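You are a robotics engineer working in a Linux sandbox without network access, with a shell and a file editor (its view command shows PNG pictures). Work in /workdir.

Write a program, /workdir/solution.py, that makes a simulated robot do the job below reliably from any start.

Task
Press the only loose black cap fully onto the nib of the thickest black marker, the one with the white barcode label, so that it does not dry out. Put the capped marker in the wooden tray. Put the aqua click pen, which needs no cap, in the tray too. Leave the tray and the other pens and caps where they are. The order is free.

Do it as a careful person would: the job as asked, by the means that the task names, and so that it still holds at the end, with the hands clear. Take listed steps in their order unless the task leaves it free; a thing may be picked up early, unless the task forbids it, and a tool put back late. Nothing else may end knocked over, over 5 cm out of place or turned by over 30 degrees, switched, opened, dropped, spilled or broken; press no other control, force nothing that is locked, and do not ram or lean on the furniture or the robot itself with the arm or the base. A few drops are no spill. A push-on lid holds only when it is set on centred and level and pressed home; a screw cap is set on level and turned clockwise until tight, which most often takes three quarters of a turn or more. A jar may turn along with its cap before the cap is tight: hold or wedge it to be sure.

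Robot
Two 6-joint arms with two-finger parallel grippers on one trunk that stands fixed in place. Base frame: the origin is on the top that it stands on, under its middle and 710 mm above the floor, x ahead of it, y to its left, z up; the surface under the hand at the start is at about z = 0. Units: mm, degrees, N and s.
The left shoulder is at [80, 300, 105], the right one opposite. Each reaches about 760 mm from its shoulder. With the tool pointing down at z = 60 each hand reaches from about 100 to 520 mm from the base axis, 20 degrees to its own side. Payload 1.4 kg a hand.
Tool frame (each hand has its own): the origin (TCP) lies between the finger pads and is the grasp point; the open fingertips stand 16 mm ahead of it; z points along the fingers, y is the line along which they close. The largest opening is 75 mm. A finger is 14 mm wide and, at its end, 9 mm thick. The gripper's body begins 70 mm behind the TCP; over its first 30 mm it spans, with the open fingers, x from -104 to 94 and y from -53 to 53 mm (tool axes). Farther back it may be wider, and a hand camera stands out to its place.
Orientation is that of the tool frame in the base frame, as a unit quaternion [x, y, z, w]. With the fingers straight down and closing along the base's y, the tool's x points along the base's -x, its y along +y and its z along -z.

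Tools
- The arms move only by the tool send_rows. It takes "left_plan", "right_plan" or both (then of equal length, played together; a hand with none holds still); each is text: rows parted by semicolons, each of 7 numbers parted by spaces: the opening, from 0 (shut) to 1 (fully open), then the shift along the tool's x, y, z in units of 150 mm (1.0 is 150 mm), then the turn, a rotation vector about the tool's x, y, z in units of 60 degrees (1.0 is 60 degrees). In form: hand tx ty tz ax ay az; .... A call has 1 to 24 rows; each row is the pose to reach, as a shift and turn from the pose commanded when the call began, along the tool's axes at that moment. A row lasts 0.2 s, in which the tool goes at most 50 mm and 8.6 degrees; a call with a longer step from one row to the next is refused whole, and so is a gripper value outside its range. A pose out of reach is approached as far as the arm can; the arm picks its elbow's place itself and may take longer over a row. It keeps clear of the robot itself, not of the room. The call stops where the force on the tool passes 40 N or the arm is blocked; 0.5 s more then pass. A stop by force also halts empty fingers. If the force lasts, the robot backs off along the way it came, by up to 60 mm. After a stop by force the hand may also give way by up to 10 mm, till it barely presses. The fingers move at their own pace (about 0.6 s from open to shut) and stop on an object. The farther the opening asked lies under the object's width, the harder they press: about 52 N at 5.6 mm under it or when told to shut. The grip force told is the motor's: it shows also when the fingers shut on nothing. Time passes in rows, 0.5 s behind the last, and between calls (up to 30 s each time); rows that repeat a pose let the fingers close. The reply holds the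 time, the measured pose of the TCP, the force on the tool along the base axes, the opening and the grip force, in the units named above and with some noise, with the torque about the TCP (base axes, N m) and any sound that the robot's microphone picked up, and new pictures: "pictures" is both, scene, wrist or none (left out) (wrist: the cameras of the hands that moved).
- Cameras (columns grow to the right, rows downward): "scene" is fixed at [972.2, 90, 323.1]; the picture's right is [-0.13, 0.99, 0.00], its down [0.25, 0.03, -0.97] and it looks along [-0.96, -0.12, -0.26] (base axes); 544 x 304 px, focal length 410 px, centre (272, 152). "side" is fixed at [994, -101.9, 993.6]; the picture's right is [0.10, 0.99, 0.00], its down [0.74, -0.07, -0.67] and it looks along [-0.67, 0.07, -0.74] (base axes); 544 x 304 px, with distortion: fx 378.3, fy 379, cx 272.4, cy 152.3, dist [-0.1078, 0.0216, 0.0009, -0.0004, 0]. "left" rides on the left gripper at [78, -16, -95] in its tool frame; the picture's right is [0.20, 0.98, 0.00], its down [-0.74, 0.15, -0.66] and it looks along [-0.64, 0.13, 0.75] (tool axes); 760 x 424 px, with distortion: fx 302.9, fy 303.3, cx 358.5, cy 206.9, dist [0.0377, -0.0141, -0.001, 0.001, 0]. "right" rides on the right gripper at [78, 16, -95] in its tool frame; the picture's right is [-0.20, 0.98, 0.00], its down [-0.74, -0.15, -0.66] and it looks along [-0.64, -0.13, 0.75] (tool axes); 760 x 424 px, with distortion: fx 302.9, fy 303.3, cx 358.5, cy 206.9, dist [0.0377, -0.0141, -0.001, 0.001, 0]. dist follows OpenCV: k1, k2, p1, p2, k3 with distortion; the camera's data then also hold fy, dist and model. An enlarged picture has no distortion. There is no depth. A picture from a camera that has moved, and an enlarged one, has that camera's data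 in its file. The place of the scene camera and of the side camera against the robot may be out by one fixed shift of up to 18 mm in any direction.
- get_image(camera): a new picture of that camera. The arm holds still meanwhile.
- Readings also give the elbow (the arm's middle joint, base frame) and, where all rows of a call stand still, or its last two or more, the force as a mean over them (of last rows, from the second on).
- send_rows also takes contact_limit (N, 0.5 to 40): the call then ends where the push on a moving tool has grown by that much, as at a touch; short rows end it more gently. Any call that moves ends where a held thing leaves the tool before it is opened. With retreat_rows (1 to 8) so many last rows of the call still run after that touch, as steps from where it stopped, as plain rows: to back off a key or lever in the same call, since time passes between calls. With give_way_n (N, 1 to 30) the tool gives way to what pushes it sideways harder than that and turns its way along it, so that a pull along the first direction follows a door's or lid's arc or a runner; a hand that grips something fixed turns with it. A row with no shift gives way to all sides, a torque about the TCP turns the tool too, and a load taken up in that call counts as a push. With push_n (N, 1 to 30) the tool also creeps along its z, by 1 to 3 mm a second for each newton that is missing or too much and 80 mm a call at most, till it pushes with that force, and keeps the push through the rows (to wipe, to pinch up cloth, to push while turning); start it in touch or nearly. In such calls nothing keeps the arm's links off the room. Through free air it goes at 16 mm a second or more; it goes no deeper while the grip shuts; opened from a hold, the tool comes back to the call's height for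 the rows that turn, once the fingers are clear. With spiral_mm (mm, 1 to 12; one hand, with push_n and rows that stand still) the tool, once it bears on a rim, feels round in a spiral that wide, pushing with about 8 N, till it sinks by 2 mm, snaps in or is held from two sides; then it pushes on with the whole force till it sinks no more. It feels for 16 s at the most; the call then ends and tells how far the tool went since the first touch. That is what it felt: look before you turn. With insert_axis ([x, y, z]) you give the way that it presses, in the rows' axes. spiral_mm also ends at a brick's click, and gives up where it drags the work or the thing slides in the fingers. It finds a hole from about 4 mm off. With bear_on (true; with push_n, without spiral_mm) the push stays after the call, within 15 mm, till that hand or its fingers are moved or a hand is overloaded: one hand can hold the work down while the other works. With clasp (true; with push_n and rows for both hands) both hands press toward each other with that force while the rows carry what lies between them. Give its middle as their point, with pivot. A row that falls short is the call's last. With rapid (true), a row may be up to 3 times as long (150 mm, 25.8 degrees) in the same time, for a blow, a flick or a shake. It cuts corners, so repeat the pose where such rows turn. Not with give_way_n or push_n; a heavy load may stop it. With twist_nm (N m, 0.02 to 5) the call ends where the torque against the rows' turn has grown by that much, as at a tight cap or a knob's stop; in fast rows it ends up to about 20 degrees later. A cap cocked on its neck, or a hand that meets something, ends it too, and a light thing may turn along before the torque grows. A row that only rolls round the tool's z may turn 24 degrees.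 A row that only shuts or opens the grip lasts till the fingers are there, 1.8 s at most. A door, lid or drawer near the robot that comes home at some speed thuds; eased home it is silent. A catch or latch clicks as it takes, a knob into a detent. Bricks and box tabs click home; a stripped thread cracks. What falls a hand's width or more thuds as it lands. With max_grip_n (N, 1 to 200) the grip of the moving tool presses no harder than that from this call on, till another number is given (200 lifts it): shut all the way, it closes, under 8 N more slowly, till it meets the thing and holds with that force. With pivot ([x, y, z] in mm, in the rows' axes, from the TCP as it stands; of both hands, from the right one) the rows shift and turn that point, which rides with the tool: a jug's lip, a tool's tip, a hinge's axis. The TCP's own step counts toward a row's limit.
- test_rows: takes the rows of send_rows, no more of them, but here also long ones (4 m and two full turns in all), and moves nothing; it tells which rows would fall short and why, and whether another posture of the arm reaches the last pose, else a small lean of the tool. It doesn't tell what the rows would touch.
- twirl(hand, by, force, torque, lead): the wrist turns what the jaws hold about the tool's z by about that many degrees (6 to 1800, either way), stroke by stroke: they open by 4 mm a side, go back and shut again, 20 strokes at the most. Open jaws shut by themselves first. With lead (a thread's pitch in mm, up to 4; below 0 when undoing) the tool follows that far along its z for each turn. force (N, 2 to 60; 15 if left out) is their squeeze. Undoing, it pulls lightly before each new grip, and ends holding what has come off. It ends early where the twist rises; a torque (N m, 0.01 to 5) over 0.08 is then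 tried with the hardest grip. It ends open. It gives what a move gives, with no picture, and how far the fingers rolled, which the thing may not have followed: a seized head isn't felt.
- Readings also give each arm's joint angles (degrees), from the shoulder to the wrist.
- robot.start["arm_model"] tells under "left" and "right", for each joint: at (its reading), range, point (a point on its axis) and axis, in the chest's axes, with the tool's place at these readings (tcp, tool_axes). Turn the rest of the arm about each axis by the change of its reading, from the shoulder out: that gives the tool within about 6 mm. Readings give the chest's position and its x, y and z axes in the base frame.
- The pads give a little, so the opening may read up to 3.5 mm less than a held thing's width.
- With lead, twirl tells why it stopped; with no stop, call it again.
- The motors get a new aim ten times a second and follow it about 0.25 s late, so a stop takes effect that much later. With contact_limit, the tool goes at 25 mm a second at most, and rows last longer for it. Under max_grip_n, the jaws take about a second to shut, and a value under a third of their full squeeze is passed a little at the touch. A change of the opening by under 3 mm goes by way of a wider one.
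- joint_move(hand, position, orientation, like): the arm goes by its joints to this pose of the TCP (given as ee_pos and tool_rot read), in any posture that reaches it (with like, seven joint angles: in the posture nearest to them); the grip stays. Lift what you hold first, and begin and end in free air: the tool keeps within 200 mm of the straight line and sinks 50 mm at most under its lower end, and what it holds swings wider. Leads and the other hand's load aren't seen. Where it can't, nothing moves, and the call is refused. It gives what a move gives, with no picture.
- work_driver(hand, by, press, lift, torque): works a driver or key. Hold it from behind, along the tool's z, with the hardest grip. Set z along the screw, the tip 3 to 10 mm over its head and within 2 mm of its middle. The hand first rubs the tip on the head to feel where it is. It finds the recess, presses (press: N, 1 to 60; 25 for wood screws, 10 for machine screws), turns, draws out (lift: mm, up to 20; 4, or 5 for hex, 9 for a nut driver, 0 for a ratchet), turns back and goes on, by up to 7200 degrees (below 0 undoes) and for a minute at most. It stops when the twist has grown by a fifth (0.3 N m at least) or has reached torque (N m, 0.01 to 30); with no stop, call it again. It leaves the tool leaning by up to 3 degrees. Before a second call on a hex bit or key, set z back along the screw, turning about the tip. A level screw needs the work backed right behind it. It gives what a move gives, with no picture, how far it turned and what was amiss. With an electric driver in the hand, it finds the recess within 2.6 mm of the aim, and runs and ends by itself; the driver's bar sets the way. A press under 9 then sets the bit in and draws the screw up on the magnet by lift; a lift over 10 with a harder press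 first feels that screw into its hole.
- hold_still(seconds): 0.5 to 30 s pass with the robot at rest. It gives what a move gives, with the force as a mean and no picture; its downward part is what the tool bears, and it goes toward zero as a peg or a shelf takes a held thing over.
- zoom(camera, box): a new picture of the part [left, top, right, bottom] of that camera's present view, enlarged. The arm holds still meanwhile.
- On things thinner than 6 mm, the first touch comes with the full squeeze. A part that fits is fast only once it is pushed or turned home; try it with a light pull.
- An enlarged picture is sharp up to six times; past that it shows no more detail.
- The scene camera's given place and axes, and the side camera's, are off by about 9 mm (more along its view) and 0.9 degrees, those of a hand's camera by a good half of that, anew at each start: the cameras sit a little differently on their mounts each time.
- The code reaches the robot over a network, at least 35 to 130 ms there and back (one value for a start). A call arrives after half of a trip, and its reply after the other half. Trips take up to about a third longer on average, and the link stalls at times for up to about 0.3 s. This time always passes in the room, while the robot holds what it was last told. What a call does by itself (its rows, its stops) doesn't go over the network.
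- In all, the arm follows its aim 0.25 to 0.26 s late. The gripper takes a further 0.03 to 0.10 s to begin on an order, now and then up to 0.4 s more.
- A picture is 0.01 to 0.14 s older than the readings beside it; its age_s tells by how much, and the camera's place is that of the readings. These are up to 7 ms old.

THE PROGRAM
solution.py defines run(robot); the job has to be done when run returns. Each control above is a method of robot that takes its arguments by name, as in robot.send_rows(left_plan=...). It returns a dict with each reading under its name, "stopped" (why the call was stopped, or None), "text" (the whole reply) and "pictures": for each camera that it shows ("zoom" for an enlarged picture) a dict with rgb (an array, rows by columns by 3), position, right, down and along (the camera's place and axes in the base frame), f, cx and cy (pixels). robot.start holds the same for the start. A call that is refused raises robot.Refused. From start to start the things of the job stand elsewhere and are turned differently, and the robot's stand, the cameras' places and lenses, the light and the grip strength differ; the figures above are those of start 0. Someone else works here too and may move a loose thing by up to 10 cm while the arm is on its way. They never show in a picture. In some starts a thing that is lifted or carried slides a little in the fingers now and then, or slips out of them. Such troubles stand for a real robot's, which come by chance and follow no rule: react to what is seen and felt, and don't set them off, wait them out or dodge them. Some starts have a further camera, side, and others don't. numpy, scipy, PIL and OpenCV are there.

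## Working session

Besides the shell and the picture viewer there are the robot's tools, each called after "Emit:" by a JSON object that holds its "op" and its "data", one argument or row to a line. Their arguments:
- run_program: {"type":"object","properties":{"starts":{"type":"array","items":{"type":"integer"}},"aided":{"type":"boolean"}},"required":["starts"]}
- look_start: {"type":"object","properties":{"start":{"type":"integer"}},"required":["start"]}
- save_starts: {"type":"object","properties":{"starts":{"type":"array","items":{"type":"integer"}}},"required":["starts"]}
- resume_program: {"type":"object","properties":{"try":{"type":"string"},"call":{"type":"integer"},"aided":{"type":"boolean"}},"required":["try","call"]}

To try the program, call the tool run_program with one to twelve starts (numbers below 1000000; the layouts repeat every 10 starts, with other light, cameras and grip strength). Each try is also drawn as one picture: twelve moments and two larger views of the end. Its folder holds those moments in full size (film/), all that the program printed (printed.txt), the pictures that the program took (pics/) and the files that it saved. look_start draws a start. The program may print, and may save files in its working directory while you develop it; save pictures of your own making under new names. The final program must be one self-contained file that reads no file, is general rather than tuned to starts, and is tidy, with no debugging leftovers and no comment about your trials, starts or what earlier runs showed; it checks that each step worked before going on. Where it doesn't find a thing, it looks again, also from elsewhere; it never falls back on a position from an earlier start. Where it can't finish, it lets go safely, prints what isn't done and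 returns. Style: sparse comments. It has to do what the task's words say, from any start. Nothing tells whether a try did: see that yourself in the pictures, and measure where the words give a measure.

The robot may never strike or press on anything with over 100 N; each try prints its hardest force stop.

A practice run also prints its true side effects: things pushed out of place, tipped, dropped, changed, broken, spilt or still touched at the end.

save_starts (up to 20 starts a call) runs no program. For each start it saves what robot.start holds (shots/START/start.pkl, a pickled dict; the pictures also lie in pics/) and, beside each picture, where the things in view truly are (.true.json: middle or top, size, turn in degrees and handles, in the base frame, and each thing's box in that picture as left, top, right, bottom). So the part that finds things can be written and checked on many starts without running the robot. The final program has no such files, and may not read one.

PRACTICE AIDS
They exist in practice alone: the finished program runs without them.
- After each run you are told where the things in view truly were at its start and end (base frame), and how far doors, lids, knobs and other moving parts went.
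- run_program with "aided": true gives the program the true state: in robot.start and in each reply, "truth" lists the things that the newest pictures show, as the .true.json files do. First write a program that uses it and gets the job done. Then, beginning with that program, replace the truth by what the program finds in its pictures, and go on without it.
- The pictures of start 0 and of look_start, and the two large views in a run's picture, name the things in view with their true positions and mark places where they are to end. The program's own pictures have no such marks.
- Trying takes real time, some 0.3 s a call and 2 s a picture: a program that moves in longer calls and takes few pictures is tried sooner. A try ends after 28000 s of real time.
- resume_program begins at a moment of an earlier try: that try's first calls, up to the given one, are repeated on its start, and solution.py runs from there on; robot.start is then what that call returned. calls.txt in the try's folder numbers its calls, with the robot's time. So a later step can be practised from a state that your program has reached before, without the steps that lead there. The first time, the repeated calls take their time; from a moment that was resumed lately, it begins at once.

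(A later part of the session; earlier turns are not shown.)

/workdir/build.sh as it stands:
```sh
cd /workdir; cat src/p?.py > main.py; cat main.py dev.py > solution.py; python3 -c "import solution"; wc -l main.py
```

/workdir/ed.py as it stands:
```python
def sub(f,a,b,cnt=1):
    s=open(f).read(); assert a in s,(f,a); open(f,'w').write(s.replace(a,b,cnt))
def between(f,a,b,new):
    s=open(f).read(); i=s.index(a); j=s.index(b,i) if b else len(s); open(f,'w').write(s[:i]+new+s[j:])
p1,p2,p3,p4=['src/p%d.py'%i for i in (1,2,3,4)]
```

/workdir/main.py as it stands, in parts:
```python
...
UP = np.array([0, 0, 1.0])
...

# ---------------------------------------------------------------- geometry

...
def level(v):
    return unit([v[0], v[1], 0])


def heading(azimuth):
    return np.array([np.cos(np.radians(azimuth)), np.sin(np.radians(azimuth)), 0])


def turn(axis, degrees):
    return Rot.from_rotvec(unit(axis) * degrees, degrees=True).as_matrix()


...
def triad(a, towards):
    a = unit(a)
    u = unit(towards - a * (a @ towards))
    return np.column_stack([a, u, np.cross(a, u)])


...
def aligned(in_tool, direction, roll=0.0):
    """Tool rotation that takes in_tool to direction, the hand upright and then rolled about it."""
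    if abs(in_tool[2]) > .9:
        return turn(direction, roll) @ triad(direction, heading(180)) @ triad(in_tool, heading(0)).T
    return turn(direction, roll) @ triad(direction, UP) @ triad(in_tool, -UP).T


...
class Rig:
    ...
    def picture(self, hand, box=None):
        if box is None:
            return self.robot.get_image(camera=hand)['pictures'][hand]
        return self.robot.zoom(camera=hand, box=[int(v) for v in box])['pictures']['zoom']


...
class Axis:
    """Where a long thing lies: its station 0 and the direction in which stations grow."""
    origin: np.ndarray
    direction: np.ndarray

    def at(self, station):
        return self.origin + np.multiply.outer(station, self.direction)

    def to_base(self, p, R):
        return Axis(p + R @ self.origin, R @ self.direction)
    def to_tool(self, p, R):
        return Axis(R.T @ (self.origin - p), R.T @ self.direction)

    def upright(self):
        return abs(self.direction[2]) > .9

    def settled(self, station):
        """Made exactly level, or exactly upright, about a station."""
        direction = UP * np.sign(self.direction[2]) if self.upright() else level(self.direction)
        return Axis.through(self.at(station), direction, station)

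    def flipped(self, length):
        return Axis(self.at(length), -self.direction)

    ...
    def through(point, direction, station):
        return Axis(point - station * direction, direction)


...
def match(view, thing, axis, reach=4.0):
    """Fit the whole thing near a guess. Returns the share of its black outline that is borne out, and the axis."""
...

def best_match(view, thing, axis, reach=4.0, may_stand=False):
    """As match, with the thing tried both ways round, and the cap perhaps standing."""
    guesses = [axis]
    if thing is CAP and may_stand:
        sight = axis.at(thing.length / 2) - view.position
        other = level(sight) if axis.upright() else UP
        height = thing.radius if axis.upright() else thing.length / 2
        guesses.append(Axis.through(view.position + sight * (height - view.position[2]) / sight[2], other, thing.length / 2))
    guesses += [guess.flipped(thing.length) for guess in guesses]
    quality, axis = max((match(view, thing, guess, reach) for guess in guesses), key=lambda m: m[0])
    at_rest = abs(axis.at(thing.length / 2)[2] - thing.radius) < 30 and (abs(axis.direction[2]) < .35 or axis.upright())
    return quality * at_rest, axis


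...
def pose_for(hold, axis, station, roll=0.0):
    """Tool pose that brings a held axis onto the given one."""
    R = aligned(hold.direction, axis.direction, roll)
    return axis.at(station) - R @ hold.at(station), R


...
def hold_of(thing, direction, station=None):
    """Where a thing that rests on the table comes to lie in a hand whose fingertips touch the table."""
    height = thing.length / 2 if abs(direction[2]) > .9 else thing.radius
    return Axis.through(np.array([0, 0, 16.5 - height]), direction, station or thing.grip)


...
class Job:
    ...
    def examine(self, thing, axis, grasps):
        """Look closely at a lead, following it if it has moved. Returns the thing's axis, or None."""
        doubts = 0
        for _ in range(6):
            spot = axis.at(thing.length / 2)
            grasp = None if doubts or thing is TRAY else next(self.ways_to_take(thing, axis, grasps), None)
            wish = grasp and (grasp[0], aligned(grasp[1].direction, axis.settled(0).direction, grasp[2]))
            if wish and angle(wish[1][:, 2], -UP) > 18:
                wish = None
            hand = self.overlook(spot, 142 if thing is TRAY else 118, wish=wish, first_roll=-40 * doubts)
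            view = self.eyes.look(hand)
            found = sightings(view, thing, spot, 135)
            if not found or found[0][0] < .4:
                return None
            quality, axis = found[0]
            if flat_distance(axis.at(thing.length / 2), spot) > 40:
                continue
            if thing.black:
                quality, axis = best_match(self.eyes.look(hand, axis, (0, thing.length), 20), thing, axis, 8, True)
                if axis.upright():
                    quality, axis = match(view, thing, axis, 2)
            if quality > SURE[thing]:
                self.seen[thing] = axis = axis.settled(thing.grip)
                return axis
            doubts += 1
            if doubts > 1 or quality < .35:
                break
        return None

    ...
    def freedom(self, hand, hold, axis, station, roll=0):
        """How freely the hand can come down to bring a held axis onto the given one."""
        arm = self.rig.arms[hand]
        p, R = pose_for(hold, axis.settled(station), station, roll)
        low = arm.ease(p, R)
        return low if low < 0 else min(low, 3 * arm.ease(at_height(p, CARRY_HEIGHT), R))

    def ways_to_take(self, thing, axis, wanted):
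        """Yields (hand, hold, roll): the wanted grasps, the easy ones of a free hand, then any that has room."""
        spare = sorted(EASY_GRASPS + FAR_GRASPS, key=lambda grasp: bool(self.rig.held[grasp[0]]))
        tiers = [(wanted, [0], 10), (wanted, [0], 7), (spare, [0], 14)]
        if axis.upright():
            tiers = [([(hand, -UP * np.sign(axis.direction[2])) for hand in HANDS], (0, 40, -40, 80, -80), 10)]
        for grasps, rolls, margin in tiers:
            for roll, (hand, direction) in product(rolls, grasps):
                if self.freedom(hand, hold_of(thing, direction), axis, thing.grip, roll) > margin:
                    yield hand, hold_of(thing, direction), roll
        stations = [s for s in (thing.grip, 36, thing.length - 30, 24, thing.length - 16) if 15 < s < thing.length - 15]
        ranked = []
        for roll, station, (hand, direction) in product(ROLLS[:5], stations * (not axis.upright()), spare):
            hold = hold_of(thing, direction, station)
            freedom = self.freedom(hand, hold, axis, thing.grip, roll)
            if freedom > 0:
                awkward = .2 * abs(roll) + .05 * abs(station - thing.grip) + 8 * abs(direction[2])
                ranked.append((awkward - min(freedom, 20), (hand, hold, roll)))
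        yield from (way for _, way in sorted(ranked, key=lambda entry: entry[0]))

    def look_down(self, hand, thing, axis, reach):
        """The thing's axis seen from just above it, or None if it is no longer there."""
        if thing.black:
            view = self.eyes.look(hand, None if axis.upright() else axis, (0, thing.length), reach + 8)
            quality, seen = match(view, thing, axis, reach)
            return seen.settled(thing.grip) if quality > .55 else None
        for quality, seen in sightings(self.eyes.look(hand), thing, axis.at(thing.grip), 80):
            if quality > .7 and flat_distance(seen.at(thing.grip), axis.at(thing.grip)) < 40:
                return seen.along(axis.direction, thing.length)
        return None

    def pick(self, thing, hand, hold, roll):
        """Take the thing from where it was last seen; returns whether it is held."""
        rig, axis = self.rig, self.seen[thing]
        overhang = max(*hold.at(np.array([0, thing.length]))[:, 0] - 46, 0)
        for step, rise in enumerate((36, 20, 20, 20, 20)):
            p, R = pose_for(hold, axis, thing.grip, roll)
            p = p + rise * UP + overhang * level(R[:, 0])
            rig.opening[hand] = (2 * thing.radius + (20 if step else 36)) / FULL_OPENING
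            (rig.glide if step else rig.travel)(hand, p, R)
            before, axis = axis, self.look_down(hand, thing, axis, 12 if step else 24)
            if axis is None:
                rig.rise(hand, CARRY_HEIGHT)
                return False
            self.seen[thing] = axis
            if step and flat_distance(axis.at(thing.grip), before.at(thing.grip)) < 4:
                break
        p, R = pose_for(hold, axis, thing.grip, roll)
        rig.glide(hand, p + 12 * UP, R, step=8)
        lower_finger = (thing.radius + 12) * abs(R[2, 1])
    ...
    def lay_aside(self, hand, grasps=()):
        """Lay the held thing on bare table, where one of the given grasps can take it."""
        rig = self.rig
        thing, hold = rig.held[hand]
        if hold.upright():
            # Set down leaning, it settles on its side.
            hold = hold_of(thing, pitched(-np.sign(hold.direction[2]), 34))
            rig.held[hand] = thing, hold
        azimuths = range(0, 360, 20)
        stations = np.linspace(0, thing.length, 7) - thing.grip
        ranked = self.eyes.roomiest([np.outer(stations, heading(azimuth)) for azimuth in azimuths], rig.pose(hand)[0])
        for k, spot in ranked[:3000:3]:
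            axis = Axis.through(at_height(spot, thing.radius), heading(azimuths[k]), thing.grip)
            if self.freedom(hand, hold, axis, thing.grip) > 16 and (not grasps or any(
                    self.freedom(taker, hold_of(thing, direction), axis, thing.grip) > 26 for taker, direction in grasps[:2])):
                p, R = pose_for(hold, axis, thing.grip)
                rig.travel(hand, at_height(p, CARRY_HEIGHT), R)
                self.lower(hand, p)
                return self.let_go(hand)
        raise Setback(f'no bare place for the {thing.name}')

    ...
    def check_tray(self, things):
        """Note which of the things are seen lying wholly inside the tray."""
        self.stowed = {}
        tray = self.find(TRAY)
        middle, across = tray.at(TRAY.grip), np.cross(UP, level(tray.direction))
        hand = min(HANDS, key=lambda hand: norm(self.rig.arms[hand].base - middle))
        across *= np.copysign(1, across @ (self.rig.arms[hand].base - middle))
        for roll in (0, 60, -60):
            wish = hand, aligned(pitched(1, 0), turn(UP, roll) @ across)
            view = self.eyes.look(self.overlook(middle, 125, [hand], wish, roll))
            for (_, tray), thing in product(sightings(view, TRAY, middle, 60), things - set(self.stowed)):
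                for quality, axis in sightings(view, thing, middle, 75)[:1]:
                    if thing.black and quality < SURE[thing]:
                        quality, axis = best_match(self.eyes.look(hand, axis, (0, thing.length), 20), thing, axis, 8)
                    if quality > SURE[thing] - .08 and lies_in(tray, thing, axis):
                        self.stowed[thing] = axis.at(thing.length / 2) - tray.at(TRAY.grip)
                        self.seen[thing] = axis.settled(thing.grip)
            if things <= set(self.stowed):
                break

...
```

View /workdir/v/m.png

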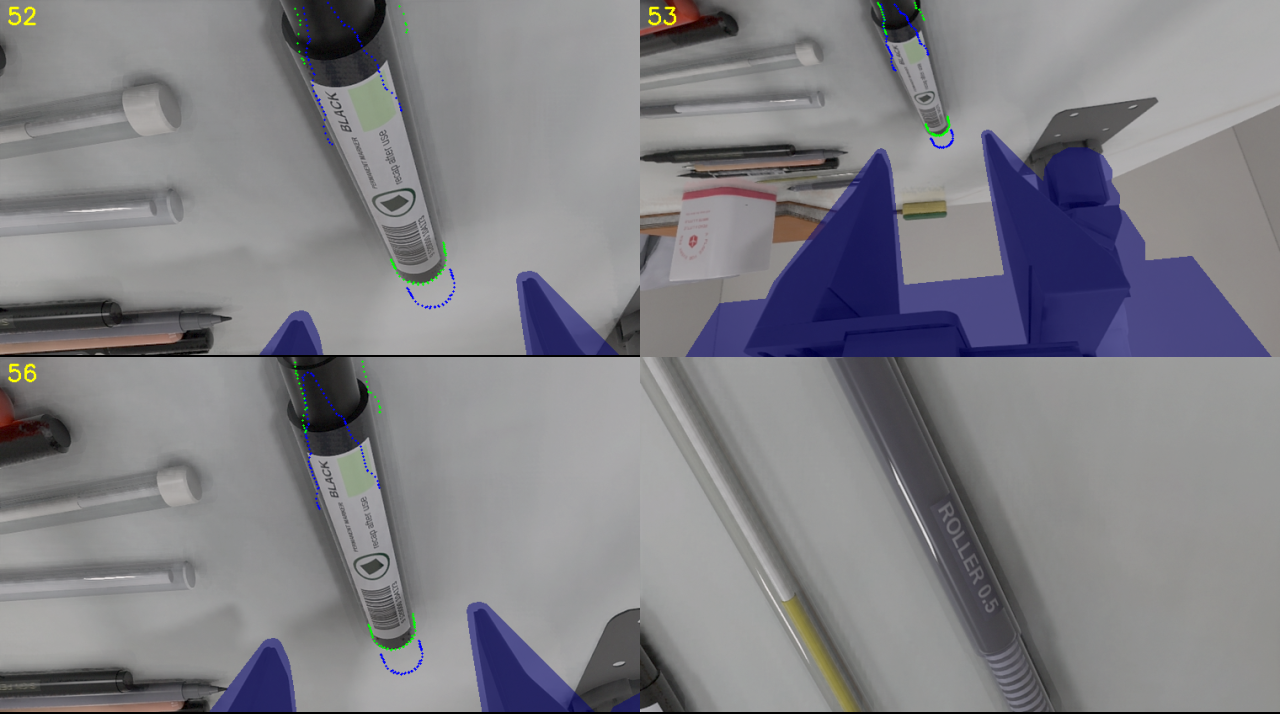

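```bash
cd /workdir && grep -n 'upright\|may_stand\|> \.9\b' src/*.py && python3 - <<'E'
from ed import *
sub(p1,"""    if abs(in_tool[2]) > .9:
        return turn(direction, roll) @ triad(direction, heading(180)) @ triad(in_tool, heading(0)).T
""","")
between(p2,"    def upright(self):","    def flipped(",'''    def settled(self, station):
        """Made exactly level about a station."""
        return Axis.through(self.at(station), level(self.direction), station)

''')
between(p2,"def best_match(","# ------------------------------------------------",'''def best_match(view, thing, axis, reach=4.0):
    """As match, with the thing tried both ways round; it has to lie on the table."""
    quality, axis = max((match(view, thing, guess, reach) for guess in (axis, axis.flipped(thing.length))), key=lambda m: m[0])
    at_rest = abs(axis.at(thing.length / 2)[2] - thing.radius) < 30 and abs(axis.direction[2]) < .35
    return quality * at_rest, axis


''')
sub(p4,"""    height = thing.length / 2 if abs(direction[2]) > .9 else thing.radius
    return Axis.through(np.array([0, 0, 16.5 - height]), direction, station or thing.grip)""","""    return Axis.through(np.array([0, 0, 16.5 - thing.radius]), direction, station or thing.grip)""")
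sub(p4,""", thing, axis, 8, True)
                if axis.upright():
                    quality, axis = match(view, thing, axis, 2)
""",""", thing, axis, 8)
""")
between(p4,"        tiers = [(wanted, [0], 10)","        stations = [s for s in","""        for grasps, margin in ((wanted, 10), (wanted, 7), (spare, 14)):
            for hand, direction in grasps:
                if self.freedom(hand, hold_of(thing, direction), axis, thing.grip) > margin:
                    yield hand, hold_of(thing, direction), 0
""")
sub(p4,"stations * (not axis.upright())","stations")
sub(p4,"None if axis.upright() else axis, (0, thing.length), reach + 8","axis, (0, thing.length), reach + 8")
between(p4,"        if hold.upright():","        azimuths = range(0, 360, 20)","")
between(p4,"        overhang = max(*hold.at","            rig.opening[hand] = (2 * thing.radius","""        for step, rise in enumerate((36, 20, 20, 20, 20)):
            p, R = pose_for(hold, axis, thing.grip, roll)
            p = p + rise * UP
            # Stand back far enough for the near end to be in the picture.
            ends = axis.to_tool(p, R).at(np.array([0, thing.length]))
            p = p + 1.2 * max(*(ends @ [1, 0, .1] - (51 if step else 43)), 0) * level(R[:, 0])
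""")
E
sh build.sh; grep -n 'upright' src/*.py
```

```text
src/p1.py:72:    """Tool rotation that takes in_tool to direction, the hand upright and then rolled about it."""
src/p1.py:73:    if abs(in_tool[2]) > .9:
src/p2.py:20:    def upright(self):
src/p2.py:21:        return abs(self.direction[2]) > .9
src/p2.py:24:        """Made exactly level, or exactly upright, about a station."""
src/p2.py:25:        direction = UP * np.sign(self.direction[2]) if self.upright() else level(self.direction)
src/p2.py:394:def best_match(view, thing, axis, reach=4.0, may_stand=False):
src/p2.py:397:    if thing is CAP and may_stand:
src/p2.py:399:        other = level(sight) if axis.upright() else UP
src/p2.py:400:        height = thing.radius if axis.upright() else thing.length / 2
src/p2.py:404:    at_rest = abs(axis.at(thing.length / 2)[2] - thing.radius) < 30 and (abs(axis.direction[2]) < .35 or axis.upright())
src/p4.py:19:    height = thing.length / 2 if abs(direction[2]) > .9 else thing.radius
src/p4.py:124:                if axis.upright():
src/p4.py:171:        if axis.upright():
src/p4.py:179:        for roll, station, (hand, direction) in product(ROLLS[:5], stations * (not axis.upright()), spare):
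src/p4.py:190:            view = self.eyes.look(hand, None if axis.upright() else axis, (0, thing.length), reach + 8)
src/p4.py:247:        if hold.upright():
src/p4.py:350:        """(cost, axis, roll) for laying the thing along the tray; a free lane and an upright hand come first."""
1527 main.py
src/p1.py:72:    """Tool rotation that takes in_tool to direction, the hand upright and then rolled about it."""
src/p4.py:342:        """(cost, axis, roll) for laying the thing along the tray; a free lane and an upright hand come first."""
```

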